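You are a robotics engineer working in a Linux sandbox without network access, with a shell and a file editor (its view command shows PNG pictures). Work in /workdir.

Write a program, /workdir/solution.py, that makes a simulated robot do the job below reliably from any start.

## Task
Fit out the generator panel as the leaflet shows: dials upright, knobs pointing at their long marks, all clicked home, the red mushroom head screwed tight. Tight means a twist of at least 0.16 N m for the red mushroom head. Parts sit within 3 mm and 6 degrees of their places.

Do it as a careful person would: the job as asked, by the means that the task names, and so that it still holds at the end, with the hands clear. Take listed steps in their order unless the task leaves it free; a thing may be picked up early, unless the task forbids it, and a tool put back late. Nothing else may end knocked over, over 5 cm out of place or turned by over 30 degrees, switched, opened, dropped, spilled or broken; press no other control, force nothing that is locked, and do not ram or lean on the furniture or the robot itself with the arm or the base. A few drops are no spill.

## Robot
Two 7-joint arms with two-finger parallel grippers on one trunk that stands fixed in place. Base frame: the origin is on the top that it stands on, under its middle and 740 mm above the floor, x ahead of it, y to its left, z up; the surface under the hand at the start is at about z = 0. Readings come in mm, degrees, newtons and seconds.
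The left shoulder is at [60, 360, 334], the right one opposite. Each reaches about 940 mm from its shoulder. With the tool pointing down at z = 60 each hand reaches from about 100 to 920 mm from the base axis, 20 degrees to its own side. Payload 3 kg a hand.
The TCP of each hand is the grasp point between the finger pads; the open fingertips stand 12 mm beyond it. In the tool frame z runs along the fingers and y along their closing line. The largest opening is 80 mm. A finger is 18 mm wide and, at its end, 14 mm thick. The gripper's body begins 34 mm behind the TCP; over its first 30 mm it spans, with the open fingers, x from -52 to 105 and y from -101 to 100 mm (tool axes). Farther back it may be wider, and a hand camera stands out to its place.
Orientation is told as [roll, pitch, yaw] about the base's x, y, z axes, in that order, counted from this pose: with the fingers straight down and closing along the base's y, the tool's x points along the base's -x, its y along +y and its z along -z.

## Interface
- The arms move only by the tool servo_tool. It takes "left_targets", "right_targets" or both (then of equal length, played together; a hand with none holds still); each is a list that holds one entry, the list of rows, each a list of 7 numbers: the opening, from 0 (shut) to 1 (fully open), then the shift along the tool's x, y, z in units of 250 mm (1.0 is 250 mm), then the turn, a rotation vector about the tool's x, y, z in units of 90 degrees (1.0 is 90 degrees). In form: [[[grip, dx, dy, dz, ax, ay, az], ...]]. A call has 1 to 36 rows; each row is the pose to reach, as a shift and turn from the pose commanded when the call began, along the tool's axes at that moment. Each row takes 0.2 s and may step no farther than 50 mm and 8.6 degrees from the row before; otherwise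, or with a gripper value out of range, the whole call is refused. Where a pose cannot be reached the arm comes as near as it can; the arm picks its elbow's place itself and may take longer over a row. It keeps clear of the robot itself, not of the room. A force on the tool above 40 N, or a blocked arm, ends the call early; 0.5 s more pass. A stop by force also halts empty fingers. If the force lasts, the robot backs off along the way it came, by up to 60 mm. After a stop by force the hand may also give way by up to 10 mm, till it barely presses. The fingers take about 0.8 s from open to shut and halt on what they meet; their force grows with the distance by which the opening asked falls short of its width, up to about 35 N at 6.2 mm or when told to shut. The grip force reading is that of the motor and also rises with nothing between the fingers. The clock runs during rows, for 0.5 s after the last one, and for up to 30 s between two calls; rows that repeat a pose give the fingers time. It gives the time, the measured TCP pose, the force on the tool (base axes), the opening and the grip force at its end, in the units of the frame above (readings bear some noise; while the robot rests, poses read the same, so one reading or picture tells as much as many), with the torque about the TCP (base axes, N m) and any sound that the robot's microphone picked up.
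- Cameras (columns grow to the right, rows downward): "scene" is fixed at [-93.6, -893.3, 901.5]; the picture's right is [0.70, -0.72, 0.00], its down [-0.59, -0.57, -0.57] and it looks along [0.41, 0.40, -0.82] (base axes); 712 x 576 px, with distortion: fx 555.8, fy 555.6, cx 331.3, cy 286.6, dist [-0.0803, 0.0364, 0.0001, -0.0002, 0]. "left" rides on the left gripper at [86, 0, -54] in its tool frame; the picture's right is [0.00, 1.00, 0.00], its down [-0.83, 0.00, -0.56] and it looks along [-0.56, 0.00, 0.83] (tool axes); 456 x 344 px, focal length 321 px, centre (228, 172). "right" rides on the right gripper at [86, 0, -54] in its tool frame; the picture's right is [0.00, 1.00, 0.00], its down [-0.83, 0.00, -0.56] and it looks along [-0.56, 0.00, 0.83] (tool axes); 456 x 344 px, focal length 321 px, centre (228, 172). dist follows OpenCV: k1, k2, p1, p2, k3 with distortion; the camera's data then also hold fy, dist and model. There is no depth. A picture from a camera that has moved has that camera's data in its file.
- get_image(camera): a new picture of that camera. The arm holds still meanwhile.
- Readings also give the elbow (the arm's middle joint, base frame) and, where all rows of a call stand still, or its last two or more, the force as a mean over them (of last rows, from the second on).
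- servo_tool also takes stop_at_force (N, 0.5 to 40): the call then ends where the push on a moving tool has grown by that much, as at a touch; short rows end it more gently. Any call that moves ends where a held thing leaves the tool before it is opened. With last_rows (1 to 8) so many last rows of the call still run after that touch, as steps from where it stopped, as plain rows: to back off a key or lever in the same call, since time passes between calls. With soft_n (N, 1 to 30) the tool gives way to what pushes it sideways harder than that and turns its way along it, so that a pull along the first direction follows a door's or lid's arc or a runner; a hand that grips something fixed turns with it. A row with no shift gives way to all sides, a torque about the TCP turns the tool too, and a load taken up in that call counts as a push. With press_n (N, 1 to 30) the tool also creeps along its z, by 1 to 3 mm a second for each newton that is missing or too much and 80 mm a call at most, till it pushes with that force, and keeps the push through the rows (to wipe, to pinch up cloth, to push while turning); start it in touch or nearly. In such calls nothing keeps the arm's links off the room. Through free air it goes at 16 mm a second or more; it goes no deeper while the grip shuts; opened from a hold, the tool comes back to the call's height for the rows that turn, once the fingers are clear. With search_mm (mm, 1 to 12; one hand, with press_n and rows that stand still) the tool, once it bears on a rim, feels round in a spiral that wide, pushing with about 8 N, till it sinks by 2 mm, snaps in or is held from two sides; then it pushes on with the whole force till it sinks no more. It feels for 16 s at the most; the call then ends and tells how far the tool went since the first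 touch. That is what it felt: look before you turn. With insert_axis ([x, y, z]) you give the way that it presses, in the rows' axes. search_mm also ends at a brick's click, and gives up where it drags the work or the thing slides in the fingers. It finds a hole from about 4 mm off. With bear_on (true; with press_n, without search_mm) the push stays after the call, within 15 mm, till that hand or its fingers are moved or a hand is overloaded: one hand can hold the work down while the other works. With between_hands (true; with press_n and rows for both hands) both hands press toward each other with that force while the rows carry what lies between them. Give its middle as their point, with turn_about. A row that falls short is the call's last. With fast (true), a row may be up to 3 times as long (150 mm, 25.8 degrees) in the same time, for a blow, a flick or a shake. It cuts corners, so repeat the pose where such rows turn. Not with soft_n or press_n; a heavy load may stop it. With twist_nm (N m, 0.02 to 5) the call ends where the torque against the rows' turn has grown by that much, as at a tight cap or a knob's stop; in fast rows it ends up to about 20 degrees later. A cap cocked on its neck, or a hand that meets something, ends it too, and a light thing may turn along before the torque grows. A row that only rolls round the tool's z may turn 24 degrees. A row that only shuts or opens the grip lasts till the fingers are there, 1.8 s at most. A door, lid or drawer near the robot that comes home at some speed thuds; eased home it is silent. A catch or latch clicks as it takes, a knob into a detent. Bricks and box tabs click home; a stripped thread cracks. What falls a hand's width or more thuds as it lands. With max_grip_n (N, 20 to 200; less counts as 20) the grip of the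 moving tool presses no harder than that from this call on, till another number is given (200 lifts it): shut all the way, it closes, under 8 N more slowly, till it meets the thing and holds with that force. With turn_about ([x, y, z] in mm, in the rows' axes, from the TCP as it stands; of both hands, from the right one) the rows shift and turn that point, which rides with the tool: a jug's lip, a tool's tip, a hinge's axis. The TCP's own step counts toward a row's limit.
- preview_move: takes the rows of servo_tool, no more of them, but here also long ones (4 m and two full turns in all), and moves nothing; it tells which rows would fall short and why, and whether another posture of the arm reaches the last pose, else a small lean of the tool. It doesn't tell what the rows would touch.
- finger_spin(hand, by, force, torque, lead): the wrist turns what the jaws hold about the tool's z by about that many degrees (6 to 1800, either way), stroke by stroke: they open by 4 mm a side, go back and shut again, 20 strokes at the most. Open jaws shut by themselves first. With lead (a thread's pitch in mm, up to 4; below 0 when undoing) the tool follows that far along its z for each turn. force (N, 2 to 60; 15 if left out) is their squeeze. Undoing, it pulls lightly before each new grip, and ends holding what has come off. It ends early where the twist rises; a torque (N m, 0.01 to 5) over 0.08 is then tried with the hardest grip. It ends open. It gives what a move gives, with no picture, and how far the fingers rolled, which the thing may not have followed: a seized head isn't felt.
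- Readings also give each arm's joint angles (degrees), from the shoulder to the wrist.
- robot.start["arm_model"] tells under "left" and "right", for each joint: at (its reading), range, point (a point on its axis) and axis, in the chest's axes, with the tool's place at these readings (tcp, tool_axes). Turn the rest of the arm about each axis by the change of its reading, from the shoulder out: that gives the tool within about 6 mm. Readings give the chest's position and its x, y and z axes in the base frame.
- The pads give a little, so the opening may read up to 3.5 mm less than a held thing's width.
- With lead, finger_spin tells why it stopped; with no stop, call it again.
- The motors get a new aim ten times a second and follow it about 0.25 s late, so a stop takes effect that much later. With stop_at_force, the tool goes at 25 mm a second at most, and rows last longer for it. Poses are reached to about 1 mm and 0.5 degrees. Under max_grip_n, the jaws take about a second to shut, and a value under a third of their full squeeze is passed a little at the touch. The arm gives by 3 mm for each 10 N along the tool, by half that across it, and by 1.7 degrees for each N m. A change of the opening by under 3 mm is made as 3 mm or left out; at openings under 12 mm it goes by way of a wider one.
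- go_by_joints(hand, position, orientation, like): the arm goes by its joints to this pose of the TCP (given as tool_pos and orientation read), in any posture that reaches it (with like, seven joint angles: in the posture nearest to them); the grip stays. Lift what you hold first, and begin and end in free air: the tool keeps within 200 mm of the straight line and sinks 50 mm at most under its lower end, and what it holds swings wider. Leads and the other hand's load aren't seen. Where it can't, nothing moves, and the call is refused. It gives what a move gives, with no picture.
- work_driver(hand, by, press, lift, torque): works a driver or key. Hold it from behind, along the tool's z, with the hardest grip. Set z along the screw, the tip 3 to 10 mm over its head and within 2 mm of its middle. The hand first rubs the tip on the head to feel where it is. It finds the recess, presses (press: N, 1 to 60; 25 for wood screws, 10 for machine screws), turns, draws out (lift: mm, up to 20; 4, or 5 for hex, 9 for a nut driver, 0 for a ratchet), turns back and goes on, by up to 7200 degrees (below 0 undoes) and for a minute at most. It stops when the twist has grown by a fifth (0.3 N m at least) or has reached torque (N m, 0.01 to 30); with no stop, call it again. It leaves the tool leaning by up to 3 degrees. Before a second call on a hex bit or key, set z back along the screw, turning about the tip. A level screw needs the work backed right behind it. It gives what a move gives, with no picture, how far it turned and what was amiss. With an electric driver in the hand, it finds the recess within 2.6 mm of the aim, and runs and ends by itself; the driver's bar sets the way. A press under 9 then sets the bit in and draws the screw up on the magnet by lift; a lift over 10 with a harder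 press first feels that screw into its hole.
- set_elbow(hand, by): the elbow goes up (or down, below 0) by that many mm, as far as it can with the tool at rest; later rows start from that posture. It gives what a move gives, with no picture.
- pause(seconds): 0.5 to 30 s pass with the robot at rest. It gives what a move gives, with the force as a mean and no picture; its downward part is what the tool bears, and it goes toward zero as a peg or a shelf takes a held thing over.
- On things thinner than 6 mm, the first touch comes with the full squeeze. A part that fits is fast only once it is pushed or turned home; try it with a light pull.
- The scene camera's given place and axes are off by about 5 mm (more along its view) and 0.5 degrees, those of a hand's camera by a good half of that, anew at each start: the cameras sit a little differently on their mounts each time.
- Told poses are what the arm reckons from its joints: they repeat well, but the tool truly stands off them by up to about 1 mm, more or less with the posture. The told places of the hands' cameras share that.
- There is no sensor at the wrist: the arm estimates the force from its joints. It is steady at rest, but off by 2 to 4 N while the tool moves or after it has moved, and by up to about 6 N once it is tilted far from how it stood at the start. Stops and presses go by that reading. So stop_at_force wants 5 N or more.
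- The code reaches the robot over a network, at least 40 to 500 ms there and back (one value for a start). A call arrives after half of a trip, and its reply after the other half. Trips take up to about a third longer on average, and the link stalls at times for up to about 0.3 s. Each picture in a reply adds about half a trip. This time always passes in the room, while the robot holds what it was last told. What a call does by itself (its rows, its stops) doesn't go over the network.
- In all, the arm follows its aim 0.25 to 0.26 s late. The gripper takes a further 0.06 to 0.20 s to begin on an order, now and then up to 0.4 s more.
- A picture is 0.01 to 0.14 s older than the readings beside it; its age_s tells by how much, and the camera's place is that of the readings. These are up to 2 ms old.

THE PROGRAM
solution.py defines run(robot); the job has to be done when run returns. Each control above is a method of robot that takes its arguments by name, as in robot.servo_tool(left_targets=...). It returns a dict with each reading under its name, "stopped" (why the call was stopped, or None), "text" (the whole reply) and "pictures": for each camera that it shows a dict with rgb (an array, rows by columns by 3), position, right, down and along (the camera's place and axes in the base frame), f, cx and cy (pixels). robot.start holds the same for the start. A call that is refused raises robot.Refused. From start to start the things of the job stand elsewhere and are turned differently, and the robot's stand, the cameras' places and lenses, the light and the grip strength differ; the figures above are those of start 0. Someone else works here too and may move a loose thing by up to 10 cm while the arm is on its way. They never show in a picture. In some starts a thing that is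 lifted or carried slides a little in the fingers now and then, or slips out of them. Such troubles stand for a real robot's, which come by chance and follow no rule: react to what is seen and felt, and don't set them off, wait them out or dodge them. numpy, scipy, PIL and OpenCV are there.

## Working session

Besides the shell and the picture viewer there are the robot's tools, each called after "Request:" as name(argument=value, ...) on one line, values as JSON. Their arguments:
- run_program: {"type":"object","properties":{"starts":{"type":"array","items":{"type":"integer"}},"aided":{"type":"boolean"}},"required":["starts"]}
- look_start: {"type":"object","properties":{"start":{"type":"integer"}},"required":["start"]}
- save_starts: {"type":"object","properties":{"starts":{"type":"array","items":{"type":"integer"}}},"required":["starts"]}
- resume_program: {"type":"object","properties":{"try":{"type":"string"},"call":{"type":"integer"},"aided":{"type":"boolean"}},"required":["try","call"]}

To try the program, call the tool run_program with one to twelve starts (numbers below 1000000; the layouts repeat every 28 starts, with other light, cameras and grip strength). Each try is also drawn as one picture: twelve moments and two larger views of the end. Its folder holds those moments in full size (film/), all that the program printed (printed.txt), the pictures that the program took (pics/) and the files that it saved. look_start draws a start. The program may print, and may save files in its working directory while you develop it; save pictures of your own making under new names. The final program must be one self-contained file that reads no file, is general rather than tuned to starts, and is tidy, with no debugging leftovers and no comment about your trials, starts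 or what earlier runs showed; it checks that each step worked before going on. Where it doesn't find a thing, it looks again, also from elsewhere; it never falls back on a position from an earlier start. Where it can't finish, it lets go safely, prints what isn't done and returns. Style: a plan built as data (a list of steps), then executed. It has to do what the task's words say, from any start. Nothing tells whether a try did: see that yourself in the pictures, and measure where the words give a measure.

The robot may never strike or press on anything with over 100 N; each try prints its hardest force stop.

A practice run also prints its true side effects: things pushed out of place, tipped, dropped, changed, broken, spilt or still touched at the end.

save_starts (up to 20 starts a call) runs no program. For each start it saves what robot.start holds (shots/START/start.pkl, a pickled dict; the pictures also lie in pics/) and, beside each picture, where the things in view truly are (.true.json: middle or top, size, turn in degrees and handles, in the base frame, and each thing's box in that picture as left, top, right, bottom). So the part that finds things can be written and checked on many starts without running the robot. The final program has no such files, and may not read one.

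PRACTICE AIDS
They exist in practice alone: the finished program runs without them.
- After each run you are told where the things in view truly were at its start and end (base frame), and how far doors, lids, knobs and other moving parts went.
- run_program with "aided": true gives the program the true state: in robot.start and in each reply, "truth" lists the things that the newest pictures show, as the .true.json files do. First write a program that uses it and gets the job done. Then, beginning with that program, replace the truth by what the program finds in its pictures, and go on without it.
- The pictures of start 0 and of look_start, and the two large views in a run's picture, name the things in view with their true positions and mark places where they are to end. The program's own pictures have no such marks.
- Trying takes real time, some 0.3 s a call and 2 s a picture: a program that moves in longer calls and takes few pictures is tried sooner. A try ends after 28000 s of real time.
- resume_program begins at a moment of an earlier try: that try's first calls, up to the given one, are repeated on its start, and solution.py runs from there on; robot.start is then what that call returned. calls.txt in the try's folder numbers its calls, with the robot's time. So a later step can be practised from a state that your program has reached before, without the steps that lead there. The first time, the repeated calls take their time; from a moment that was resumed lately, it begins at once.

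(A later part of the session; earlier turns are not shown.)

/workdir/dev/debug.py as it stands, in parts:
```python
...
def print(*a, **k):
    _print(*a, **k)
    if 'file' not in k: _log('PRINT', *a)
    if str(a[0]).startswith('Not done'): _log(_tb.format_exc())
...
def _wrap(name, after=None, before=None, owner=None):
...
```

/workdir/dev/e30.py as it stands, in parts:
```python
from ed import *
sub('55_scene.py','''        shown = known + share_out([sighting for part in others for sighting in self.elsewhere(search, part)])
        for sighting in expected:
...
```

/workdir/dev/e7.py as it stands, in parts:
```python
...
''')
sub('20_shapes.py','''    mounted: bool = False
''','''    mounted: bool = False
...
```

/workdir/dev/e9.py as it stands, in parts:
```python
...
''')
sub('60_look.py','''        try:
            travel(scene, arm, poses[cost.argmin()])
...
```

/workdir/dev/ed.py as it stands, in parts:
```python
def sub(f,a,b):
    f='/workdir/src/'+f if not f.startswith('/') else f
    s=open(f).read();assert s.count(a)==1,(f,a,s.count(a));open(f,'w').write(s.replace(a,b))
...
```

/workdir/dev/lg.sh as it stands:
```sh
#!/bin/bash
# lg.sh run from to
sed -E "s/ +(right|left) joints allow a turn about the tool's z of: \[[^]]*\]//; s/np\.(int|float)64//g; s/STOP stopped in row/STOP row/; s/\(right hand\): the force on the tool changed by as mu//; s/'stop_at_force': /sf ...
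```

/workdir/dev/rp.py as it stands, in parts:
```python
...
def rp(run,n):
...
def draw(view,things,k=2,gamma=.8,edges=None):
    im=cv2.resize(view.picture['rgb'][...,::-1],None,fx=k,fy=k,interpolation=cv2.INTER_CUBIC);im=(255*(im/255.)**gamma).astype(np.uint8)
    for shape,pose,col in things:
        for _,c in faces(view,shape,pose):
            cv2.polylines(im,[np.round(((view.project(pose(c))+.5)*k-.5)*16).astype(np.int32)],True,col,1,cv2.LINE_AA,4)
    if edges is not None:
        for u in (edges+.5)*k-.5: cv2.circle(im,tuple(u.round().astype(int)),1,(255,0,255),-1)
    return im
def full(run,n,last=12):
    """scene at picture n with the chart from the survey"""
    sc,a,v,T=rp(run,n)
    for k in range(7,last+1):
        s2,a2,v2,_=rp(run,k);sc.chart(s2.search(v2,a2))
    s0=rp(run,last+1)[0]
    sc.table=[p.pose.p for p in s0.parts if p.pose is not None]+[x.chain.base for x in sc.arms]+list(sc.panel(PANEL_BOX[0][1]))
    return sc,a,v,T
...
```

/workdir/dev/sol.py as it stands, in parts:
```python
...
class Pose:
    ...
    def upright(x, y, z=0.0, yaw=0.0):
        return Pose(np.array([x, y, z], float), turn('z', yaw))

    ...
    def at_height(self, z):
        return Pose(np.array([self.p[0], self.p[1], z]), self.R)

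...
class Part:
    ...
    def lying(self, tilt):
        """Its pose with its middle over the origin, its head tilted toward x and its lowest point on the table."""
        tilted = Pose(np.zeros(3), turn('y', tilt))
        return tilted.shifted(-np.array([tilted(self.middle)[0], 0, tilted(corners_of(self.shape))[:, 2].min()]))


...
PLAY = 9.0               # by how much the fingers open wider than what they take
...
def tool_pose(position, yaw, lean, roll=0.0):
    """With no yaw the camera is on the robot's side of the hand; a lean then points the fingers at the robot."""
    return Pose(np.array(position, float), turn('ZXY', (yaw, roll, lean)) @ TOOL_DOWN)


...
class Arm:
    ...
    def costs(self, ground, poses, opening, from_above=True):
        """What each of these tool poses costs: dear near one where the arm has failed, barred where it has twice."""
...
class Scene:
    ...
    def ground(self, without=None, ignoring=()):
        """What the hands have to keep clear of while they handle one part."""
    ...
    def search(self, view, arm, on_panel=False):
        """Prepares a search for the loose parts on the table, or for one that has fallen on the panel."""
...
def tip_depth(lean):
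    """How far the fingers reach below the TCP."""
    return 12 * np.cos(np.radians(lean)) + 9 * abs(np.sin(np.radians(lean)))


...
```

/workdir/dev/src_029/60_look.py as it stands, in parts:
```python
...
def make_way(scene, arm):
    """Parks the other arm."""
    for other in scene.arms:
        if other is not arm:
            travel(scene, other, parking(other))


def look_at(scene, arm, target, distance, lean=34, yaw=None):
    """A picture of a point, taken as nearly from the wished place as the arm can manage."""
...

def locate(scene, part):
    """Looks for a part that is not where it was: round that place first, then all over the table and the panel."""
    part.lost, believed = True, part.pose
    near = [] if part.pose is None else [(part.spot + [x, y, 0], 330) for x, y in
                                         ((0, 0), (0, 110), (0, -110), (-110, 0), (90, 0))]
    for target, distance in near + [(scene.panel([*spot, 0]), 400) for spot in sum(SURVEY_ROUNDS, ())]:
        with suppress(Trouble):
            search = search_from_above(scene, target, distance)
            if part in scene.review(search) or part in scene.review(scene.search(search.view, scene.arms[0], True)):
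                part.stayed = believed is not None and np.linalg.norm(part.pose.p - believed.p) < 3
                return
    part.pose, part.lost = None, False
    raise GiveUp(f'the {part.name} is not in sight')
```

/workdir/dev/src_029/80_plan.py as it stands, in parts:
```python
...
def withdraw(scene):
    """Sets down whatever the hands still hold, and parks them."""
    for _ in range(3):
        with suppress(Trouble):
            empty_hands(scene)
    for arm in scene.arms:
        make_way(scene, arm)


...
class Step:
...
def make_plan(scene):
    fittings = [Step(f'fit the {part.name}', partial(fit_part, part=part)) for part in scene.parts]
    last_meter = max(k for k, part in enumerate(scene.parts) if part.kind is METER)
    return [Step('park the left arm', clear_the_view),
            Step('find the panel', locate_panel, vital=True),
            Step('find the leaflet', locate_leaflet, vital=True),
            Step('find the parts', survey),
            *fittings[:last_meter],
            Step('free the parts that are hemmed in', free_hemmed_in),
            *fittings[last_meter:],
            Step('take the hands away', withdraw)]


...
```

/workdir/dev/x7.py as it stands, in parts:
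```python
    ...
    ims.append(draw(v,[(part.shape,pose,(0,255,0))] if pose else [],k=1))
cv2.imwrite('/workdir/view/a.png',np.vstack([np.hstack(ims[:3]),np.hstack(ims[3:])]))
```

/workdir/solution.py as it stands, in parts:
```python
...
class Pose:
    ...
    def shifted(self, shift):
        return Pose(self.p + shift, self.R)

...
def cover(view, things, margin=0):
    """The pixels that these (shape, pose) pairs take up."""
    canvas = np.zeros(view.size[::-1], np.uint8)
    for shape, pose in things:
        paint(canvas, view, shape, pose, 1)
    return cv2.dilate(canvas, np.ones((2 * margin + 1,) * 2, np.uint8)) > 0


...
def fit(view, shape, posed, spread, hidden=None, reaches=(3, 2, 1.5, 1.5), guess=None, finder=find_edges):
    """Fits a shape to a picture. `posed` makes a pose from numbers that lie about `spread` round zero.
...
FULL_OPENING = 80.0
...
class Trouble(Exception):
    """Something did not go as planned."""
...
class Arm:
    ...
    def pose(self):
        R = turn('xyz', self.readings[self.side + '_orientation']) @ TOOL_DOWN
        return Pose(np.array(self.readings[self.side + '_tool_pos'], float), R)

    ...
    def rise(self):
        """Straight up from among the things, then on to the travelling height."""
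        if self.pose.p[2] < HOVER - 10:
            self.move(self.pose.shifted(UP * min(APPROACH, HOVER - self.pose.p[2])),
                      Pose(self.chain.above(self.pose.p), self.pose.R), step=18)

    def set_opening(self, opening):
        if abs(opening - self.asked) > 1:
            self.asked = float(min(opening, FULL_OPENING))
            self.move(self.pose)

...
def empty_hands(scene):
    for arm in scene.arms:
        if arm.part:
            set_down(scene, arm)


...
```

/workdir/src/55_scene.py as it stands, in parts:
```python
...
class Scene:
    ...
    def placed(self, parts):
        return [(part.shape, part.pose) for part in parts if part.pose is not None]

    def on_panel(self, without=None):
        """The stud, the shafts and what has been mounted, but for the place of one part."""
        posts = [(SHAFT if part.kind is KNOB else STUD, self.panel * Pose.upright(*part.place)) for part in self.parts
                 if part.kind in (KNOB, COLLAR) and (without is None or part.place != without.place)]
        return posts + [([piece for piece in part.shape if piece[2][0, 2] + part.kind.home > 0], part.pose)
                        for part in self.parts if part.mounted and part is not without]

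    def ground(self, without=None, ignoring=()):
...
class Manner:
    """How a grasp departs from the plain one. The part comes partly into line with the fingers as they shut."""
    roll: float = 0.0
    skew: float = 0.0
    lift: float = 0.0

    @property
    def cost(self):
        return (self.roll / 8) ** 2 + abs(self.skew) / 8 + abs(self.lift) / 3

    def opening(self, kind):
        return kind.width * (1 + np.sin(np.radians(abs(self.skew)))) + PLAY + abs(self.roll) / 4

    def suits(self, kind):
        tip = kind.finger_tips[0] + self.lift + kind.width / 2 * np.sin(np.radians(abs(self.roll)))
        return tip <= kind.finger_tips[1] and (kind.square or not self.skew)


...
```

```bash
cd /workdir/dev; cat > e31.py <<'E'
from ed import *
sub('80_plan.py','''    """Sets down whatever the hands still hold, and parks them."""
    for _ in range(3):
        with suppress(Trouble):
            empty_hands(scene)
    for arm in scene.arms:
        make_way(scene, arm)
''','''    """Sets down whatever the hands still hold, and takes them away from the work."""
    for _ in range(3):
        with suppress(Trouble):
            empty_hands(scene)
    scene.arms[0].rise()
    make_way(scene, scene.arms[0])


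def inspect(scene):
    """A last look at the whole panel, from well above it."""
    right = scene.arms[0]
    right.set_opening(FULL_OPENING)
    view = look_at(scene, right, scene.panel.p, 400)
    doubtful = [part.name for part in scene.parts if part.mounted and not shows_mounted(scene, view, part)]
    if doubtful:
        raise Trouble('these do not show in their places: ' + ', '.join(doubtful))
''')
sub('80_plan.py','''            Step('take the hands away', withdraw)]''','''            Step('take the hands away', withdraw),
            Step('inspect the panel', inspect)]''')
sub('60_look.py','''def locate(scene, part):''','''def shows_mounted(scene, view, part):
    """Whether a picture bears out the edges of a part in its place on the panel."""
    def posed(numbers):
        return part.pose.shifted(np.r_[numbers, 0])

    over = [other for other in scene.parts if other.place == part.place and other.kind.home > part.kind.home]
    return fit(view, part.head, posed, (1, 1), cover(view, scene.placed(over), 1), (2, 1.5))[1] > 0.3


def locate(scene, part):''')
sub('55_scene.py','''        return posts + [([piece for piece in part.shape if piece[2][0, 2] + part.kind.home > 0], part.pose)
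                        for part in self.parts if part.mounted and part is not without]
''','''        return posts + [(part.head, part.pose) for part in self.parts if part.mounted and part is not without]
''')
sub('20_shapes.py','''    @property
    def spot(self):''','''    @property
    def head(self):
        """The pieces that stand over the panel once it is mounted."""
        return [piece for piece in self.shape if piece[2][0, 2] + self.kind.home > 0]

    @property
    def spot(self):''')
E
python3 e31.py; cd ..; cat >> dev/debug.py <<'E'
_wrap('shows_mounted', lambda r, sc, v, part: '%s %s' % (part.name, r))
E
./build.sh d; cat build.sh; awk 'length>120' src/*.py | wc -l;  awk 'length>125' src/*.py | wc -l; python3 -m pyflakes solution.py 2>&1 | head
```

```text
#!/bin/bash
# ./build.sh -> clean solution.py ; ./build.sh d -> with debug wrapper ; always refreshes dev/sol.py
cd /workdir; cat src/*.py > dev/sol.py
if [ "$1" = d ]; then cat src/*.py dev/debug.py $2 > solution.py; else cat src/*.py > solution.py; fi
python -m pyflakes dev/sol.py 2>/dev/null; python -c "import ast;ast.parse(open('solution.py').read())"
17
1
python3.13: No module named pyflakes
```

Request:
run_program(starts=[124,113,114,115,116,117,118,119,120,121,122,123], aided=false)

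```text
start 124: the program ran to its end; ended at 823 s after 384 calls; force stops 0; side effects: none; picture: runs/030_start124/film.png
truly, at the start (base frame, mm): yellow stop collar middle [460.0, -227.0, 5.0], turned -96.0 degrees; black panel meter middle [166.0, -263.0, 21.0], turned -86.0 degrees; grey panel meter middle [452.0, -147.0, 21.0], turned -104.0 degrees; white panel meter middle [350.0, -153.0, 21.0], turned -115.0 degrees; white pilot lamp middle [490.0, -675.0, 19.0], turned -125.0 degrees; yellow pilot lamp middle [250.0, -654.0, 19.0], turned -116.0 degrees; green pilot lamp middle [203.0, -719.0, 19.0], turned -105.0 degrees; blue pilot lamp middle [346.0, -717.0, 19.0], turned -102.0 degrees; red pilot lamp middle [289.0, -722.0, 19.0], turned -91.0 degrees; square green pushbutton middle [361.0, -653.0, 19.0], turned -85.0 degrees; square red pushbutton middle [484.0, -748.0, 19.0], turned -89.0 degrees; square black pushbutton middle [188.0, -660.0, 19.0], turned -104.0 degrees; black pointer knob middle [307.0, -225.0, 10.0], turned -124.0 degrees; red mushroom head middle [369.0, -228.0, 13.0], turned -80.0 degrees; teal caddy middle [333.0, 25.0, 14.0], turned -90.0 degrees; swab tube middle [433.0, 180.0, 40.0], turned -90.0 degrees
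truly, at the end (base frame, mm): yellow stop collar middle [391.0, -562.0, 55.0], turned 1.0 degrees; black panel meter middle [390.0, -342.0, 41.0], turned -90.0 degrees; grey panel meter middle [390.0, -416.0, 41.0], turned -90.0 degrees; white panel meter middle [390.0, -490.0, 41.0], turned -90.0 degrees; white pilot lamp middle [325.0, -334.0, 45.0], turned -80.0 degrees; yellow pilot lamp middle [325.0, -392.0, 45.0], turned -64.0 degrees; green pilot lamp middle [325.0, -450.0, 45.0], turned -53.0 degrees; blue pilot lamp middle [325.0, -508.0, 45.0], turned -56.0 degrees; red pilot lamp middle [325.0, -566.0, 45.0], turned -62.0 degrees; square green pushbutton middle [268.0, -334.0, 45.0], turned 0.0 degrees; square red pushbutton middle [268.0, -392.0, 45.0], turned -90.0 degrees; square black pushbutton middle [303.0, -483.0, 63.0], turned -35.0 degrees; black pointer knob middle [268.0, -508.0, 60.0], turned -90.0 degrees; blue pointer knob middle [268.0, -566.0, 60.0], turned -88.0 degrees; red mushroom head middle [390.0, -562.0, 78.0], turned -150.0 degrees; leaflet middle [620.0, -377.0, 133.0], turned -88.0 degrees
black button: the black button slipped out of the fingers
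black button: no hand can get at the black button
black button: no hand can get at the black button
Not done: fit the black button: no hand can get at the black button

start 113: the program ran to its end; ended at 722 s after 335 calls; force stops 0; side effects: none; picture: runs/030_start113/film.png
truly, at the start (base frame, mm): yellow stop collar middle [423.0, -148.0, 5.0], turned -76.0 degrees; black panel meter middle [188.0, -56.0, 21.0], turned -83.0 degrees; grey panel meter middle [455.0, -31.0, 21.0], turned -86.0 degrees; white panel meter middle [292.0, -60.0, 21.0], turned -76.0 degrees; white pilot lamp middle [368.0, -622.0, 19.0], turned -105.0 degrees; yellow pilot lamp middle [176.0, -455.0, 19.0], turned -76.0 degrees; green pilot lamp middle [243.0, -592.0, 19.0], turned -77.0 degrees; blue pilot lamp middle [418.0, -582.0, 19.0], turned -104.0 degrees; red pilot lamp middle [300.0, -643.0, 19.0], turned -91.0 degrees; square green pushbutton middle [346.0, -571.0, 19.0], turned -105.0 degrees; square red pushbutton middle [421.0, -652.0, 19.0], turned -76.0 degrees; square black pushbutton middle [178.0, -509.0, 19.0], turned -53.0 degrees; black pointer knob middle [168.0, -144.0, 10.0], turned -125.0 degrees; blue pointer knob middle [116.0, -229.0, 10.0], turned -65.0 degrees; red mushroom head middle [358.0, -106.0, 13.0], turned -89.0 degrees; leaflet middle [584.0, -394.0, 133.0], turned -89.0 degrees
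truly, at the end (base frame, mm): yellow stop collar middle [390.0, -462.0, 55.0], turned 148.0 degrees; black panel meter middle [390.0, -242.0, 41.0], turned -90.0 degrees; grey panel meter middle [390.0, -316.0, 41.0], turned -90.0 degrees; white panel meter middle [390.0, -390.0, 41.0], turned -90.0 degrees; white pilot lamp middle [325.0, -234.0, 45.0], turned -45.0 degrees; yellow pilot lamp middle [325.0, -292.0, 45.0], turned 6.0 degrees; green pilot lamp middle [325.0, -350.0, 45.0], turned -24.0 degrees; blue pilot lamp middle [325.0, -408.0, 45.0], turned -77.0 degrees; red pilot lamp middle [325.0, -466.0, 45.0], turned -60.0 degrees; square green pushbutton middle [268.0, -234.0, 45.0], turned 0.0 degrees; square red pushbutton middle [268.0, -292.0, 45.0], turned 0.0 degrees; square black pushbutton middle [268.0, -350.0, 45.0], turned 0.0 degrees; black pointer knob middle [268.0, -408.0, 60.0], turned -90.0 degrees; blue pointer knob middle [268.0, -466.0, 60.0], turned -90.0 degrees; red mushroom head middle [390.0, -462.0, 78.0], turned -21.0 degrees; leaflet middle [584.0, -394.0, 133.0], turned -89.0 degrees

start 114: the program ran to its end; ended at 806 s after 339 calls; force stops 0; side effects: none; picture: runs/030_start114/film.png
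truly, at the start (base frame, mm): yellow stop collar middle [445.0, -238.0, 5.0], turned -82.0 degrees; black panel meter middle [163.0, -199.0, 21.0], turned -67.0 degrees; grey panel meter middle [437.0, -168.0, 21.0], turned -85.0 degrees; white panel meter middle [313.0, -154.0, 21.0], turned -74.0 degrees; white pilot lamp middle [350.0, -708.0, 19.0], turned -98.0 degrees; yellow pilot lamp middle [289.0, -678.0, 19.0], turned -99.0 degrees; green pilot lamp middle [202.0, -727.0, 19.0], turned -121.0 degrees; blue pilot lamp middle [401.0, -629.0, 19.0], turned -95.0 degrees; red pilot lamp middle [277.0, -740.0, 19.0], turned -97.0 degrees; square green pushbutton middle [478.0, -620.0, 19.0], turned -56.0 degrees; square red pushbutton middle [458.0, -723.0, 19.0], turned -89.0 degrees; square black pushbutton middle [184.0, -623.0, 19.0], turned -115.0 degrees; black pointer knob middle [322.0, -247.0, 10.0], turned -73.0 degrees; blue pointer knob middle [159.0, -266.0, 10.0], turned -116.0 degrees; red mushroom head middle [377.0, -250.0, 13.0], turned -86.0 degrees; leaflet middle [588.0, -325.0, 133.0], turned -89.0 degrees
truly, at the end (base frame, mm): yellow stop collar middle [390.0, -562.0, 55.0], turned -150.0 degrees; black panel meter middle [390.0, -342.0, 41.0], turned -90.0 degrees; grey panel meter middle [390.0, -416.0, 41.0], turned -90.0 degrees; white panel meter middle [390.0, -490.0, 41.0], turned -90.0 degrees; white pilot lamp middle [325.0, -334.0, 45.0], turned -44.0 degrees; yellow pilot lamp middle [325.0, -392.0, 45.0], turned -54.0 degrees; green pilot lamp middle [325.0, -450.0, 45.0], turned -61.0 degrees; blue pilot lamp middle [325.0, -508.0, 45.0], turned -12.0 degrees; red pilot lamp middle [325.0, -566.0, 45.0], turned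 -59.0 degrees; square green pushbutton middle [268.0, -334.0, 45.0], turned 0.0 degrees; square red pushbutton middle [268.0, -392.0, 45.0], turned -90.0 degrees; square black pushbutton middle [268.0, -450.0, 45.0], turned -90.0 degrees; black pointer knob middle [268.0, -508.0, 60.0], turned -90.0 degrees; blue pointer knob middle [268.0, -566.0, 60.0], turned -89.0 degrees; red mushroom head middle [390.0, -562.0, 78.0], turned -70.0 degrees; leaflet middle [588.0, -325.0, 133.0], turned -89.0 degrees
white lamp: the white lamp does not show in its place

start 115: the program ran to its end; ended at 725 s after 315 calls; force stops 0; side effects: none; picture: runs/030_start115/film.png
truly, at the start (base frame, mm): yellow stop collar middle [433.0, -156.0, 5.0], turned -101.0 degrees; grey panel meter middle [516.0, -98.0, 21.0], turned -104.0 degrees; white panel meter middle [397.0, -66.0, 21.0], turned -92.0 degrees; white pilot lamp middle [459.0, -503.0, 19.0], turned -104.0 degrees; yellow pilot lamp middle [264.0, -546.0, 19.0], turned -85.0 degrees; green pilot lamp middle [187.0, -631.0, 19.0], turned -97.0 degrees; blue pilot lamp middle [463.0, -563.0, 19.0], turned -105.0 degrees; red pilot lamp middle [262.0, -599.0, 19.0], turned -118.0 degrees; square green pushbutton middle [370.0, -576.0, 19.0], turned -81.0 degrees; square red pushbutton middle [413.0, -636.0, 19.0], turned -79.0 degrees; square black pushbutton middle [173.0, -508.0, 19.0], turned -109.0 degrees; black pointer knob middle [185.0, -216.0, 10.0], turned -78.0 degrees; blue pointer knob middle [317.0, -71.0, 10.0], turned -70.0 degrees; red mushroom head middle [354.0, -135.0, 13.0], turned -101.0 degrees; leaflet middle [601.0, -384.0, 133.0], turned -87.0 degrees; teal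 caddy middle [333.0, 125.0, 14.0], turned -90.0 degrees
truly, at the end (base frame, mm): yellow stop collar middle [390.0, -462.0, 55.0], turned 117.0 degrees; black panel meter middle [390.0, -242.0, 41.0], turned -91.0 degrees; grey panel meter middle [390.0, -316.0, 41.0], turned -90.0 degrees; white panel meter middle [390.0, -390.0, 41.0], turned -90.0 degrees; white pilot lamp middle [325.0, -234.0, 45.0], turned -59.0 degrees; yellow pilot lamp middle [325.0, -292.0, 45.0], turned -25.0 degrees; green pilot lamp middle [325.0, -350.0, 45.0], turned -30.0 degrees; blue pilot lamp middle [325.0, -408.0, 45.0], turned -82.0 degrees; red pilot lamp middle [325.0, -466.0, 45.0], turned -88.0 degrees; square green pushbutton middle [268.0, -234.0, 45.0], turned 0.0 degrees; square red pushbutton middle [268.0, -292.0, 45.0], turned 0.0 degrees; square black pushbutton middle [268.0, -350.0, 45.0], turned -90.0 degrees; black pointer knob middle [268.0, -408.0, 60.0], turned -90.0 degrees; blue pointer knob middle [268.0, -466.0, 60.0], turned -90.0 degrees; red mushroom head middle [390.0, -462.0, 78.0], turned -160.0 degrees; leaflet middle [601.0, -384.0, 133.0], turned -87.0 degrees

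start 116: the program ran to its end; ended at 703 s after 332 calls; force stops 0; side effects: none; picture: runs/030_start116/film.png
truly, at the start (base frame, mm): yellow stop collar middle [441.0, -115.0, 5.0], turned -103.0 degrees; grey panel meter middle [427.0, -40.0, 21.0], turned -100.0 degrees; white panel meter middle [331.0, -62.0, 21.0], turned -108.0 degrees; white pilot lamp middle [357.0, -607.0, 19.0], turned -75.0 degrees; yellow pilot lamp middle [280.0, -532.0, 19.0], turned -87.0 degrees; green pilot lamp middle [179.0, -621.0, 19.0], turned -69.0 degrees; blue pilot lamp middle [462.0, -563.0, 19.0], turned -120.0 degrees; red pilot lamp middle [274.0, -580.0, 19.0], turned -81.0 degrees; square green pushbutton middle [349.0, -554.0, 19.0], turned -78.0 degrees; square red pushbutton middle [462.0, -627.0, 19.0], turned -104.0 degrees; square black pushbutton middle [178.0, -452.0, 19.0], turned -82.0 degrees; black pointer knob middle [200.0, -208.0, 10.0], turned -117.0 degrees; blue pointer knob middle [308.0, -135.0, 10.0], turned -56.0 degrees; red mushroom head middle [367.0, -138.0, 13.0], turned -96.0 degrees; leaflet middle [613.0, -376.0, 133.0], turned -86.0 degrees; teal caddy middle [333.0, 125.0, 14.0], turned -90.0 degrees
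truly, at the end (base frame, mm): yellow stop collar middle [390.0, -463.0, 55.0], turned -5.0 degrees; black panel meter middle [390.0, -242.0, 41.0], turned -90.0 degrees; grey panel meter middle [390.0, -316.0, 41.0], turned -90.0 degrees; white panel meter middle [390.0, -390.0, 41.0], turned -90.0 degrees; white pilot lamp middle [325.0, -234.0, 45.0], turned -7.0 degrees; yellow pilot lamp middle [325.0, -292.0, 45.0], turned 4.0 degrees; green pilot lamp middle [325.0, -350.0, 45.0], turned -2.0 degrees; blue pilot lamp middle [325.0, -408.0, 45.0], turned -90.0 degrees; red pilot lamp middle [325.0, -466.0, 45.0], turned -58.0 degrees; square green pushbutton middle [268.0, -234.0, 45.0], turned 0.0 degrees; square red pushbutton middle [268.0, -292.0, 45.0], turned -90.0 degrees; square black pushbutton middle [268.0, -350.0, 45.0], turned -1.0 degrees; black pointer knob middle [268.0, -408.0, 60.0], turned -90.0 degrees; blue pointer knob middle [268.0, -466.0, 60.0], turned -90.0 degrees; red mushroom head middle [390.0, -462.0, 78.0], turned -147.0 degrees; leaflet middle [613.0, -376.0, 133.0], turned -86.0 degrees

start 117: the program ran to its end; ended at 719 s after 342 calls; force stops 0; side effects: none; picture: runs/030_start117/film.png
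truly, at the start (base frame, mm): yellow stop collar middle [487.0, -153.0, 5.0], turned -104.0 degrees; black panel meter middle [133.0, -83.0, 21.0], turned -65.0 degrees; grey panel meter middle [493.0, -67.0, 21.0], turned -103.0 degrees; white panel meter middle [385.0, -52.0, 21.0], turned -105.0 degrees; white pilot lamp middle [362.0, -657.0, 19.0], turned -88.0 degrees; yellow pilot lamp middle [201.0, -490.0, 19.0], turned -69.0 degrees; green pilot lamp middle [287.0, -549.0, 19.0], turned -100.0 degrees; blue pilot lamp middle [468.0, -594.0, 19.0], turned -91.0 degrees; red pilot lamp middle [417.0, -538.0, 19.0], turned -91.0 degrees; square green pushbutton middle [348.0, -554.0, 19.0], turned -87.0 degrees; square red pushbutton middle [470.0, -545.0, 19.0], turned -123.0 degrees; square black pushbutton middle [141.0, -529.0, 19.0], turned -94.0 degrees; black pointer knob middle [168.0, -232.0, 10.0], turned -58.0 degrees; blue pointer knob middle [294.0, -79.0, 10.0], turned -99.0 degrees; red mushroom head middle [370.0, -139.0, 13.0], turned -96.0 degrees; leaflet middle [613.0, -429.0, 133.0], turned -88.0 degrees
truly, at the end (base frame, mm): yellow stop collar middle [391.0, -462.0, 55.0], turned -149.0 degrees; black panel meter middle [390.0, -242.0, 41.0], turned -90.0 degrees; grey panel meter middle [390.0, -316.0, 41.0], turned -90.0 degrees; white panel meter middle [390.0, -390.0, 41.0], turned -90.0 degrees; white pilot lamp middle [325.0, -234.0, 45.0], turned -21.0 degrees; yellow pilot lamp middle [325.0, -292.0, 45.0], turned -38.0 degrees; green pilot lamp middle [325.0, -350.0, 45.0], turned -47.0 degrees; blue pilot lamp middle [325.0, -408.0, 45.0], turned -129.0 degrees; red pilot lamp middle [325.0, -466.0, 45.0], turned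 -53.0 degrees; square green pushbutton middle [268.0, -234.0, 45.0], turned 0.0 degrees; square red pushbutton middle [268.0, -292.0, 45.0], turned 0.0 degrees; square black pushbutton middle [268.0, -350.0, 45.0], turned 0.0 degrees; black pointer knob middle [268.0, -408.0, 60.0], turned -89.0 degrees; blue pointer knob middle [268.0, -466.0, 60.0], turned -90.0 degrees; red mushroom head middle [390.0, -462.0, 78.0], turned 2.0 degrees; leaflet middle [613.0, -429.0, 133.0], turned -88.0 degrees
black meter: the fingers missed the black meter

start 118: the program ran to its end; ended at 813 s after 332 calls; force stops 0; side effects: none; picture: runs/030_start118/film.png
truly, at the start (base frame, mm): yellow stop collar middle [446.0, -126.0, 5.0], turned -89.0 degrees; black panel meter middle [165.0, -61.0, 21.0], turned -59.0 degrees; grey panel meter middle [446.0, -41.0, 21.0], turned -94.0 degrees; white panel meter middle [306.0, -39.0, 21.0], turned -95.0 degrees; white pilot lamp middle [241.0, -575.0, 19.0], turned -96.0 degrees; yellow pilot lamp middle [311.0, -569.0, 19.0], turned -97.0 degrees; green pilot lamp middle [207.0, -629.0, 19.0], turned -94.0 degrees; blue pilot lamp middle [461.0, -584.0, 19.0], turned -59.0 degrees; red pilot lamp middle [292.0, -620.0, 19.0], turned -122.0 degrees; square green pushbutton middle [358.0, -570.0, 19.0], turned -86.0 degrees; square red pushbutton middle [445.0, -651.0, 19.0], turned -112.0 degrees; square black pushbutton middle [143.0, -488.0, 19.0], turned -98.0 degrees; black pointer knob middle [167.0, -239.0, 10.0], turned -117.0 degrees; blue pointer knob middle [156.0, -148.0, 10.0], turned -106.0 degrees; red mushroom head middle [357.0, -127.0, 13.0], turned -87.0 degrees; leaflet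 middle [598.0, -304.0, 133.0], turned -94.0 degrees
truly, at the end (base frame, mm): yellow stop collar middle [390.0, -462.0, 55.0], turned 30.0 degrees; black panel meter middle [390.0, -242.0, 41.0], turned -90.0 degrees; grey panel meter middle [390.0, -316.0, 41.0], turned -90.0 degrees; white panel meter middle [390.0, -390.0, 41.0], turned -90.0 degrees; white pilot lamp middle [325.0, -234.0, 45.0], turned -22.0 degrees; yellow pilot lamp middle [325.0, -292.0, 45.0], turned -42.0 degrees; green pilot lamp middle [325.0, -350.0, 45.0], turned -34.0 degrees; blue pilot lamp middle [325.0, -408.0, 45.0], turned -52.0 degrees; red pilot lamp middle [325.0, -466.0, 45.0], turned -101.0 degrees; square green pushbutton middle [268.0, -234.0, 45.0], turned 0.0 degrees; square red pushbutton middle [268.0, -292.0, 45.0], turned -90.0 degrees; square black pushbutton middle [268.0, -350.0, 45.0], turned 1.0 degrees; black pointer knob middle [268.0, -408.0, 60.0], turned -90.0 degrees; blue pointer knob middle [268.0, -466.0, 60.0], turned -90.0 degrees; red mushroom head middle [390.0, -462.0, 78.0], turned -161.0 degrees; leaflet middle [598.0, -304.0, 133.0], turned -94.0 degrees

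start 119: the program ran to its end; ended at 771 s after 319 calls; force stops 0; side effects: none; picture: runs/030_start119/film.png
truly, at the start (base frame, mm): yellow stop collar middle [441.0, -235.0, 5.0], turned -89.0 degrees; black panel meter middle [188.0, -168.0, 21.0], turned -74.0 degrees; grey panel meter middle [436.0, -141.0, 21.0], turned -107.0 degrees; white panel meter middle [263.0, -146.0, 21.0], turned -100.0 degrees; white pilot lamp middle [351.0, -705.0, 19.0], turned -125.0 degrees; yellow pilot lamp middle [290.0, -667.0, 19.0], turned -90.0 degrees; blue pilot lamp middle [422.0, -710.0, 19.0], turned -93.0 degrees; square green pushbutton middle [374.0, -651.0, 19.0], turned -86.0 degrees; square red pushbutton middle [526.0, -665.0, 19.0], turned -92.0 degrees; black pointer knob middle [321.0, -217.0, 10.0], turned -96.0 degrees; blue pointer knob middle [170.0, -253.0, 10.0], turned -126.0 degrees; red mushroom head middle [380.0, -242.0, 13.0], turned -88.0 degrees; leaflet middle [582.0, -345.0, 133.0], turned -89.0 degrees; swab tube middle [433.0, 180.0, 40.0], turned -90.0 degrees; teal caddy middle [334.0, 25.0, 14.0], turned -90.0 degrees; small spray bottle middle [366.0, 180.0, 50.0], turned -90.0 degrees
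truly, at the end (base frame, mm): yellow stop collar middle [390.0, -562.0, 55.0], turned 23.0 degrees; black panel meter middle [390.0, -342.0, 41.0], turned -90.0 degrees; grey panel meter middle [390.0, -416.0, 41.0], turned -90.0 degrees; white panel meter middle [390.0, -490.0, 41.0], turned -90.0 degrees; white pilot lamp middle [325.0, -334.0, 45.0], turned -58.0 degrees; yellow pilot lamp middle [325.0, -392.0, 45.0], turned -53.0 degrees; green pilot lamp middle [325.0, -450.0, 45.0], turned -53.0 degrees; blue pilot lamp middle [325.0, -508.0, 45.0], turned -50.0 degrees; red pilot lamp middle [325.0, -566.0, 45.0], turned 2.0 degrees; square green pushbutton middle [268.0, -334.0, 45.0], turned 0.0 degrees; square red pushbutton middle [268.0, -392.0, 45.0], turned 0.0 degrees; square black pushbutton middle [268.0, -450.0, 45.0], turned 0.0 degrees; black pointer knob middle [268.0, -508.0, 60.0], turned -90.0 degrees; blue pointer knob middle [268.0, -566.0, 60.0], turned -89.0 degrees; red mushroom head middle [390.0, -562.0, 78.0], turned 74.0 degrees; leaflet middle [582.0, -345.0, 133.0], turned -89.0 degrees

start 120: the program ran to its end; ended at 683 s after 312 calls; force stops 0; side effects: none; picture: runs/030_start120/film.png
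truly, at the start (base frame, mm): yellow stop collar middle [447.0, -242.0, 5.0], turned -85.0 degrees; black panel meter middle [172.0, -153.0, 21.0], turned -102.0 degrees; grey panel meter middle [420.0, -150.0, 21.0], turned -81.0 degrees; white panel meter middle [329.0, -160.0, 21.0], turned -112.0 degrees; white pilot lamp middle [408.0, -751.0, 19.0], turned -87.0 degrees; yellow pilot lamp middle [292.0, -663.0, 19.0], turned -85.0 degrees; green pilot lamp middle [357.0, -748.0, 19.0], turned -107.0 degrees; blue pilot lamp middle [423.0, -677.0, 19.0], turned -101.0 degrees; red pilot lamp middle [236.0, -713.0, 19.0], turned -100.0 degrees; square green pushbutton middle [376.0, -674.0, 19.0], turned -86.0 degrees; square red pushbutton middle [483.0, -689.0, 19.0], turned -68.0 degrees; black pointer knob middle [184.0, -264.0, 10.0], turned -115.0 degrees; blue pointer knob middle [260.0, -182.0, 10.0], turned -72.0 degrees; red mushroom head middle [358.0, -246.0, 13.0], turned -112.0 degrees; leaflet middle [604.0, -415.0, 133.0], turned -85.0 degrees; teal caddy middle [333.0, 25.0, 14.0], turned -90.0 degrees
truly, at the end (base frame, mm): yellow stop collar middle [390.0, -561.0, 55.0], turned 162.0 degrees; black panel meter middle [390.0, -342.0, 41.0], turned -90.0 degrees; grey panel meter middle [390.0, -416.0, 41.0], turned -90.0 degrees; white panel meter middle [390.0, -490.0, 41.0], turned -90.0 degrees; white pilot lamp middle [325.0, -334.0, 45.0], turned -43.0 degrees; yellow pilot lamp middle [325.0, -392.0, 45.0], turned -40.0 degrees; green pilot lamp middle [325.0, -450.0, 45.0], turned -64.0 degrees; blue pilot lamp middle [325.0, -508.0, 45.0], turned -101.0 degrees; red pilot lamp middle [325.0, -566.0, 45.0], turned -70.0 degrees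; square green pushbutton middle [268.0, -334.0, 45.0], turned 0.0 degrees; square red pushbutton middle [268.0, -392.0, 45.0], turned 0.0 degrees; square black pushbutton middle [268.0, -450.0, 45.0], turned 0.0 degrees; black pointer knob middle [268.0, -508.0, 60.0], turned -89.0 degrees; blue pointer knob middle [268.0, -566.0, 60.0], turned -89.0 degrees; red mushroom head middle [390.0, -562.0, 78.0], turned 31.0 degrees; leaflet middle [604.0, -415.0, 133.0], turned -85.0 degrees

start 121: the program ran to its end; ended at 852 s after 365 calls; force stops 0; side effects: none; picture: runs/030_start121/film.png
truly, at the start (base frame, mm): yellow stop collar middle [480.0, -139.0, 5.0], turned -72.0 degrees; black panel meter middle [120.0, -93.0, 21.0], turned -110.0 degrees; grey panel meter middle [416.0, -45.0, 21.0], turned -83.0 degrees; white panel meter middle [236.0, -60.0, 21.0], turned -77.0 degrees; white pilot lamp middle [372.0, -616.0, 19.0], turned -103.0 degrees; yellow pilot lamp middle [266.0, -579.0, 19.0], turned -89.0 degrees; blue pilot lamp middle [419.0, -542.0, 19.0], turned -90.0 degrees; red pilot lamp middle [165.0, -502.0, 19.0], turned -86.0 degrees; square green pushbutton middle [354.0, -549.0, 19.0], turned -79.0 degrees; square red pushbutton middle [423.0, -646.0, 19.0], turned -77.0 degrees; square black pushbutton middle [212.0, -578.0, 19.0], turned -92.0 degrees; black pointer knob middle [194.0, -246.0, 10.0], turned -102.0 degrees; blue pointer knob middle [205.0, -135.0, 10.0], turned -119.0 degrees; red mushroom head middle [354.0, -136.0, 13.0], turned -92.0 degrees; leaflet middle [592.0, -445.0, 133.0], turned -95.0 degrees; teal caddy middle [333.0, 125.0, 14.0], turned -90.0 degrees
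truly, at the end (base frame, mm): yellow stop collar middle [390.0, -462.0, 55.0], turned 176.0 degrees; black panel meter middle [390.0, -242.0, 41.0], turned -90.0 degrees; grey panel meter middle [390.0, -316.0, 41.0], turned -90.0 degrees; white panel meter middle [390.0, -390.0, 41.0], turned -90.0 degrees; white pilot lamp middle [325.0, -234.0, 45.0], turned -43.0 degrees; yellow pilot lamp middle [325.0, -292.0, 45.0], turned -36.0 degrees; green pilot lamp middle [325.0, -350.0, 45.0], turned -50.0 degrees; blue pilot lamp middle [325.0, -408.0, 45.0], turned -53.0 degrees; red pilot lamp middle [325.0, -466.0, 45.0], turned -26.0 degrees; square green pushbutton middle [268.0, -234.0, 45.0], turned 0.0 degrees; square red pushbutton middle [268.0, -292.0, 45.0], turned -90.0 degrees; square black pushbutton middle [268.0, -350.0, 45.0], turned 0.0 degrees; black pointer knob middle [268.0, -408.0, 60.0], turned -90.0 degrees; blue pointer knob middle [268.0, -466.0, 60.0], turned -91.0 degrees; red mushroom head middle [390.0, -462.0, 78.0], turned -51.0 degrees; leaflet middle [592.0, -445.0, 133.0], turned -95.0 degrees
white meter: the white meter does not show in its place
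black knob: the left arm would fall short

start 122: the program ran to its end; ended at 642 s after 309 calls; force stops 0; side effects: none; picture: runs/030_start122/film.png
truly, at the start (base frame, mm): yellow stop collar middle [444.0, -257.0, 5.0], turned -83.0 degrees; black panel meter middle [221.0, -145.0, 21.0], turned -104.0 degrees; grey panel meter middle [435.0, -169.0, 21.0], turned -76.0 degrees; white panel meter middle [313.0, -147.0, 21.0], turned -86.0 degrees; white pilot lamp middle [358.0, -728.0, 19.0], turned -97.0 degrees; yellow pilot lamp middle [259.0, -634.0, 19.0], turned -97.0 degrees; green pilot lamp middle [232.0, -747.0, 19.0], turned -102.0 degrees; blue pilot lamp middle [473.0, -667.0, 19.0], turned -82.0 degrees; red pilot lamp middle [267.0, -697.0, 19.0], turned -82.0 degrees; square green pushbutton middle [344.0, -674.0, 19.0], turned -85.0 degrees; square red pushbutton middle [414.0, -740.0, 19.0], turned -59.0 degrees; square black pushbutton middle [197.0, -650.0, 19.0], turned -81.0 degrees; black pointer knob middle [292.0, -218.0, 10.0], turned -96.0 degrees; blue pointer knob middle [207.0, -231.0, 10.0], turned -95.0 degrees; red mushroom head middle [351.0, -215.0, 13.0], turned -99.0 degrees; swab tube middle [433.0, 180.0, 40.0], turned -90.0 degrees
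truly, at the end (base frame, mm): yellow stop collar middle [390.0, -563.0, 55.0], turned -158.0 degrees; black panel meter middle [390.0, -342.0, 41.0], turned -90.0 degrees; grey panel meter middle [390.0, -416.0, 41.0], turned -90.0 degrees; white panel meter middle [390.0, -490.0, 41.0], turned -90.0 degrees; white pilot lamp middle [325.0, -334.0, 45.0], turned -31.0 degrees; yellow pilot lamp middle [325.0, -392.0, 45.0], turned -9.0 degrees; green pilot lamp middle [325.0, -450.0, 45.0], turned -11.0 degrees; blue pilot lamp middle [325.0, -508.0, 45.0], turned 45.0 degrees; red pilot lamp middle [325.0, -566.0, 45.0], turned -12.0 degrees; square green pushbutton middle [268.0, -334.0, 45.0], turned 0.0 degrees; square red pushbutton middle [268.0, -392.0, 45.0], turned 0.0 degrees; square black pushbutton middle [268.0, -450.0, 45.0], turned 0.0 degrees; black pointer knob middle [268.0, -508.0, 60.0], turned -91.0 degrees; blue pointer knob middle [268.0, -566.0, 60.0], turned -91.0 degrees; red mushroom head middle [390.0, -562.0, 78.0], turned -96.0 degrees; leaflet middle [602.0, -462.0, 133.0], turned -90.0 degrees
black meter: the black meter slipped out of the fingers
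green lamp: the fingers missed the green lamp

start 123: the program ran to its end; ended at 750 s after 336 calls; force stops 0; side effects: none; picture: runs/030_start123/film.png
truly, at the start (base frame, mm): yellow stop collar middle [440.0, -256.0, 5.0], turned -87.0 degrees; black panel meter middle [117.0, -239.0, 21.0], turned -127.0 degrees; grey panel meter middle [423.0, -133.0, 21.0], turned -95.0 degrees; white panel meter middle [303.0, -168.0, 21.0], turned -75.0 degrees; white pilot lamp middle [348.0, -741.0, 19.0], turned -78.0 degrees; yellow pilot lamp middle [171.0, -546.0, 19.0], turned -101.0 degrees; green pilot lamp middle [256.0, -640.0, 19.0], turned -58.0 degrees; blue pilot lamp middle [458.0, -697.0, 19.0], turned -92.0 degrees; red pilot lamp middle [281.0, -729.0, 19.0], turned -101.0 degrees; square green pushbutton middle [360.0, -677.0, 19.0], turned -82.0 degrees; square red pushbutton middle [457.0, -748.0, 19.0], turned -98.0 degrees; square black pushbutton middle [169.0, -641.0, 19.0], turned -67.0 degrees; black pointer knob middle [320.0, -241.0, 10.0], turned -95.0 degrees; blue pointer knob middle [219.0, -216.0, 10.0], turned -108.0 degrees; red mushroom head middle [377.0, -267.0, 13.0], turned -88.0 degrees; leaflet middle [603.0, -394.0, 133.0], turned -83.0 degrees
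truly, at the end (base frame, mm): yellow stop collar middle [389.0, -562.0, 55.0], turned -162.0 degrees; black panel meter middle [390.0, -342.0, 41.0], turned -90.0 degrees; grey panel meter middle [390.0, -416.0, 41.0], turned -90.0 degrees; white panel meter middle [390.0, -490.0, 41.0], turned -90.0 degrees; white pilot lamp middle [325.0, -334.0, 45.0], turned -18.0 degrees; yellow pilot lamp middle [325.0, -392.0, 45.0], turned -41.0 degrees; green pilot lamp middle [325.0, -450.0, 45.0], turned 2.0 degrees; blue pilot lamp middle [325.0, -508.0, 45.0], turned -39.0 degrees; red pilot lamp middle [325.0, -566.0, 45.0], turned -41.0 degrees; square green pushbutton middle [268.0, -334.0, 45.0], turned 0.0 degrees; square red pushbutton middle [268.0, -392.0, 45.0], turned -90.0 degrees; square black pushbutton middle [268.0, -450.0, 45.0], turned 0.0 degrees; black pointer knob middle [268.0, -508.0, 60.0], turned -89.0 degrees; blue pointer knob middle [268.0, -566.0, 60.0], turned -90.0 degrees; red mushroom head middle [390.0, -562.0, 78.0], turned -155.0 degrees; leaflet middle [603.0, -394.0, 133.0], turned -83.0 degrees
```

```bash
cd /workdir; dev/lg.sh 030_start124 300 384 190 | grep -v "PIC\|go_by" | grep -n -A26 "===== black button" | cut -c1-190; grep -h shows_mounted runs/030*/log.txt | grep -c True; grep -h shows_mounted runs/030*/log.txt | grep -c False
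```

```text
179
0
```

```bash
cd /workdir/dev; cat > y3.py <<'E'
from rp import *
fs=sorted(glob.glob('/workdir/runs/030_start124/p0*.pkl'))
ims=[]
import re
log=open('/workdir/runs/030_start124/log.txt').read()
i=log.index('slipped out of the fingers');n=int(re.search(r'PIC p(\d+)',log[i:]).group(1))
for k in (n,n+1,n+2,len(fs)):
    sc,a,v,T=rp('030_start124',k);ims.append(draw(v,[],k=1.5))
cv2.imwrite('/workdir/view/a.png',np.vstack([np.hstack(ims[:2]),np.hstack(ims[2:])]));print(n,len(fs))
E
python3 y3.py
```

```text
47 62
```

View /workdir/view/a.png

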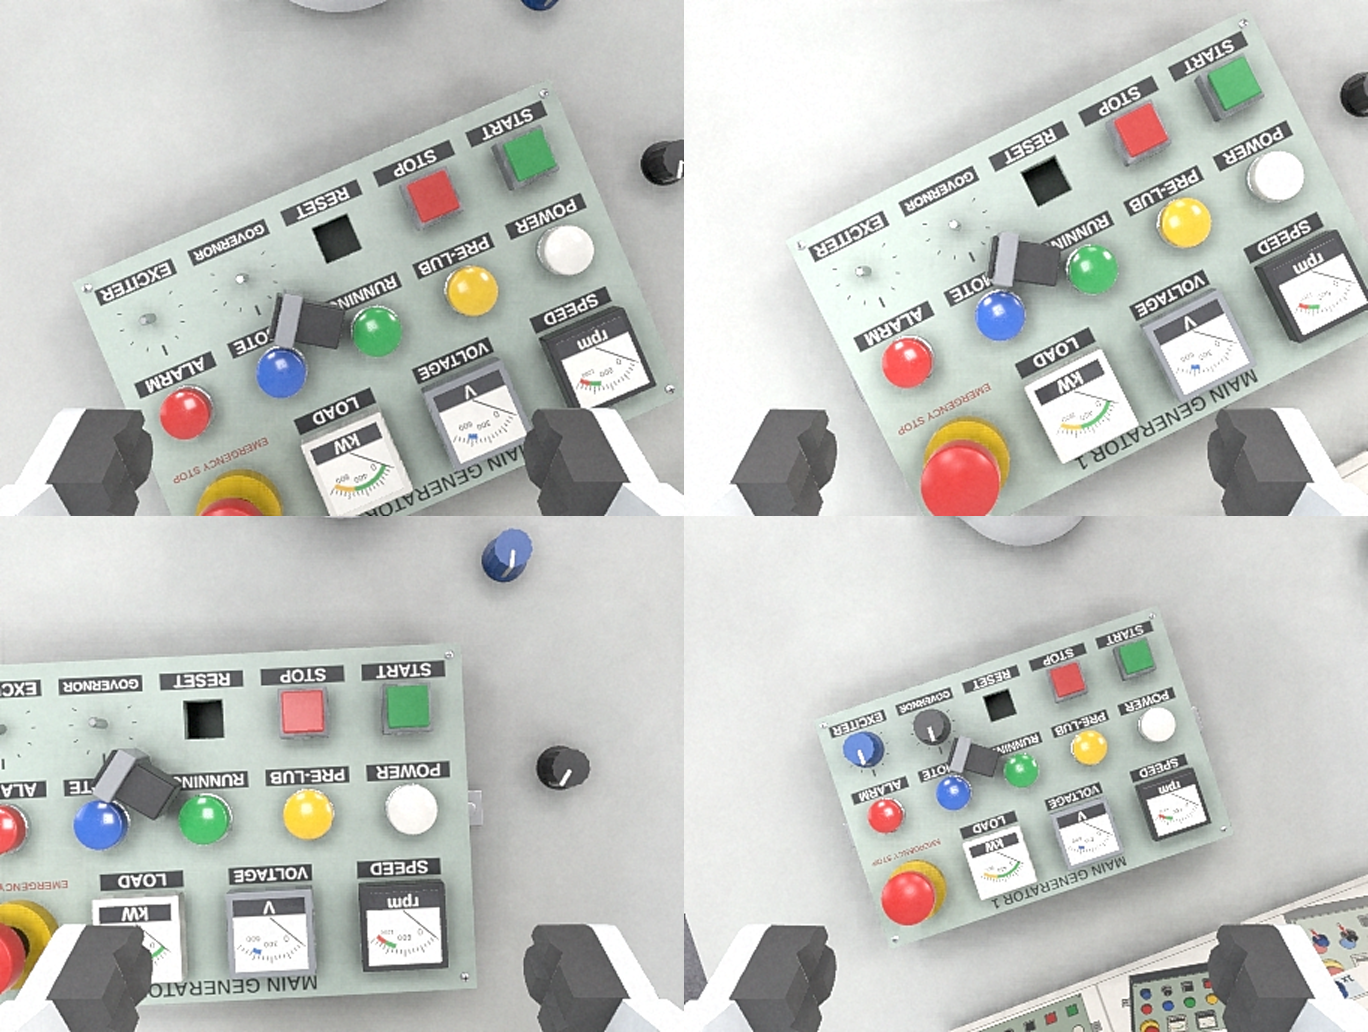

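```bash
cd /workdir; dev/lg.sh 030_start124 0 384 170 | grep -A22 "===== black button" | cut -c1-170; cd dev; cat > y4.py <<'E'
from rp import *
import time
sc,a,v,T=full('030_start124',49)
part=sc.parts[12];part.tilt=82
print(part.pose.p,part.pose.tilt,part.pose.yaw,part.spot,part.pose(part.middle))
g=sc.ground(part);kind=part.kind;rest=part.lying(part.tilt)
holds = [(yaw, rest([0, 0, kind.finger_tips[0] + 4]), kind.width) for yaw in (0, 180)]+[(yaw, rest(part.middle), kind.height + 1) for yaw in (90, 270)]
for yaw,point,span in holds:
  for lift in (0,4,7,10):
    ok=[]
    for lean in np.arange(-35,61,5):
        tool=tool_pose(point,yaw,lean);tool=tool.shifted(-6*tool.R[:,2]);tool=tool.at_height(max(tool.p[2],tip_depth(lean)+3)+lift)
        c=sc.arms[0].costs(g,[Pose.upright(*part.spot,part.pose.yaw+t)*tool for t in(0,12,-12)],span+PLAY+5)
        if np.isfinite(c.min()): ok.append((int(lean),round(float(c.min())),round(float(tool.p[2]-tip_depth(lean)))))
    print(yaw,lift,ok)
E
python3 y4.py
```

```text
[290  889s] ===== black button
[290  889s] plan_grasp black button cost 1.5 right [ 188.7 -659.5   41.4] y-104.8 l30.0 r0.0 direct tilt 0
[291  892s]    r go_by [ 187.7 -659.9  160.1] y-105.0 l30.1 r0.3 w36.0 F [ 2.1 -0.2 -1.8]   
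[292  893s]    r servo [ 189.4 -658.3   96.1] y-104.7 l29.9 r0.0 w36.0 F [0.6 0.6 0.3]   
[294  894s]    r PIC p046
[294  894s] review black button no truth (0.1s)
[295  896s]    r servo [ 188.3 -660.1   41.5] y-105.2 l29.8 r-0.1 w36.0 F [ 0.3 -0.1  1.3] {sf(8)}  
[296  897s]    r servo [ 188.3 -660.1   41.5] y-105.2 l29.8 r-0.1 w27.0 F [ 0.3 -0.2  1.3]   
[297  900s]    r servo [ 188.1 -660.8  160.4] y-105.2 l29.8 r0.0 w27.0 F [-0.1  0.1 -1.6]   
[298  903s]    r go_by_joints REFUSED the black button slipped out of the fingers
[298  903s] PRINT black button: the black button slipped out of the fingers
[298  903s] LOCATE black button
[299  904s]    r servo [ 281.6 -454.   160.1] y-0.6 l30.1 r0.0 w79.5 F [0.6 0.4 1.7]   
[300  906s]    r go_by [ 317.5 -469.6  237.1] y-23.2 l34.0 r0.1 w79.5 F [ 0.8 -1.3  1.6]   
[301  907s]    r PIC p047
[301  907s] review black knob (0.1s)
[301  908s] review black knob; black button no truth (0.7s)
[301  908s] PRINT black button: no hand can get at the black button
[301  908s] LOCATE black button
[302  912s]    r go_by [ 339.9 -501.3  237.3] y-26.8 l34.1 r0.1 w79.5 F [1.8 1.6 0.9]   
[303  913s]    r PIC p048
[303  913s] review  (0.0s)
[303  913s] review  (0.7s)
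[ 315.11 -467.73   60.3 ] 82.00000148886312 -124.17465095702448 [ 304.54 -483.29   50.  ] [ 304.54 -483.29   62.94]
0 0 []
0 4 []
0 7 []
0 10 []
180 0 []
180 4 []
180 7 []
180 10 [(25, 2, 15), (30, 2, 15)]
90 0 []
90 4 []
90 7 []
90 10 [(10, 2, 15), (15, 1, 15), (20, 5, 14), (25, 14, 14)]
270 0 []
270 4 []
270 7 []
270 10 [(-15, 1, 15), (-10, 2, 15)]
```

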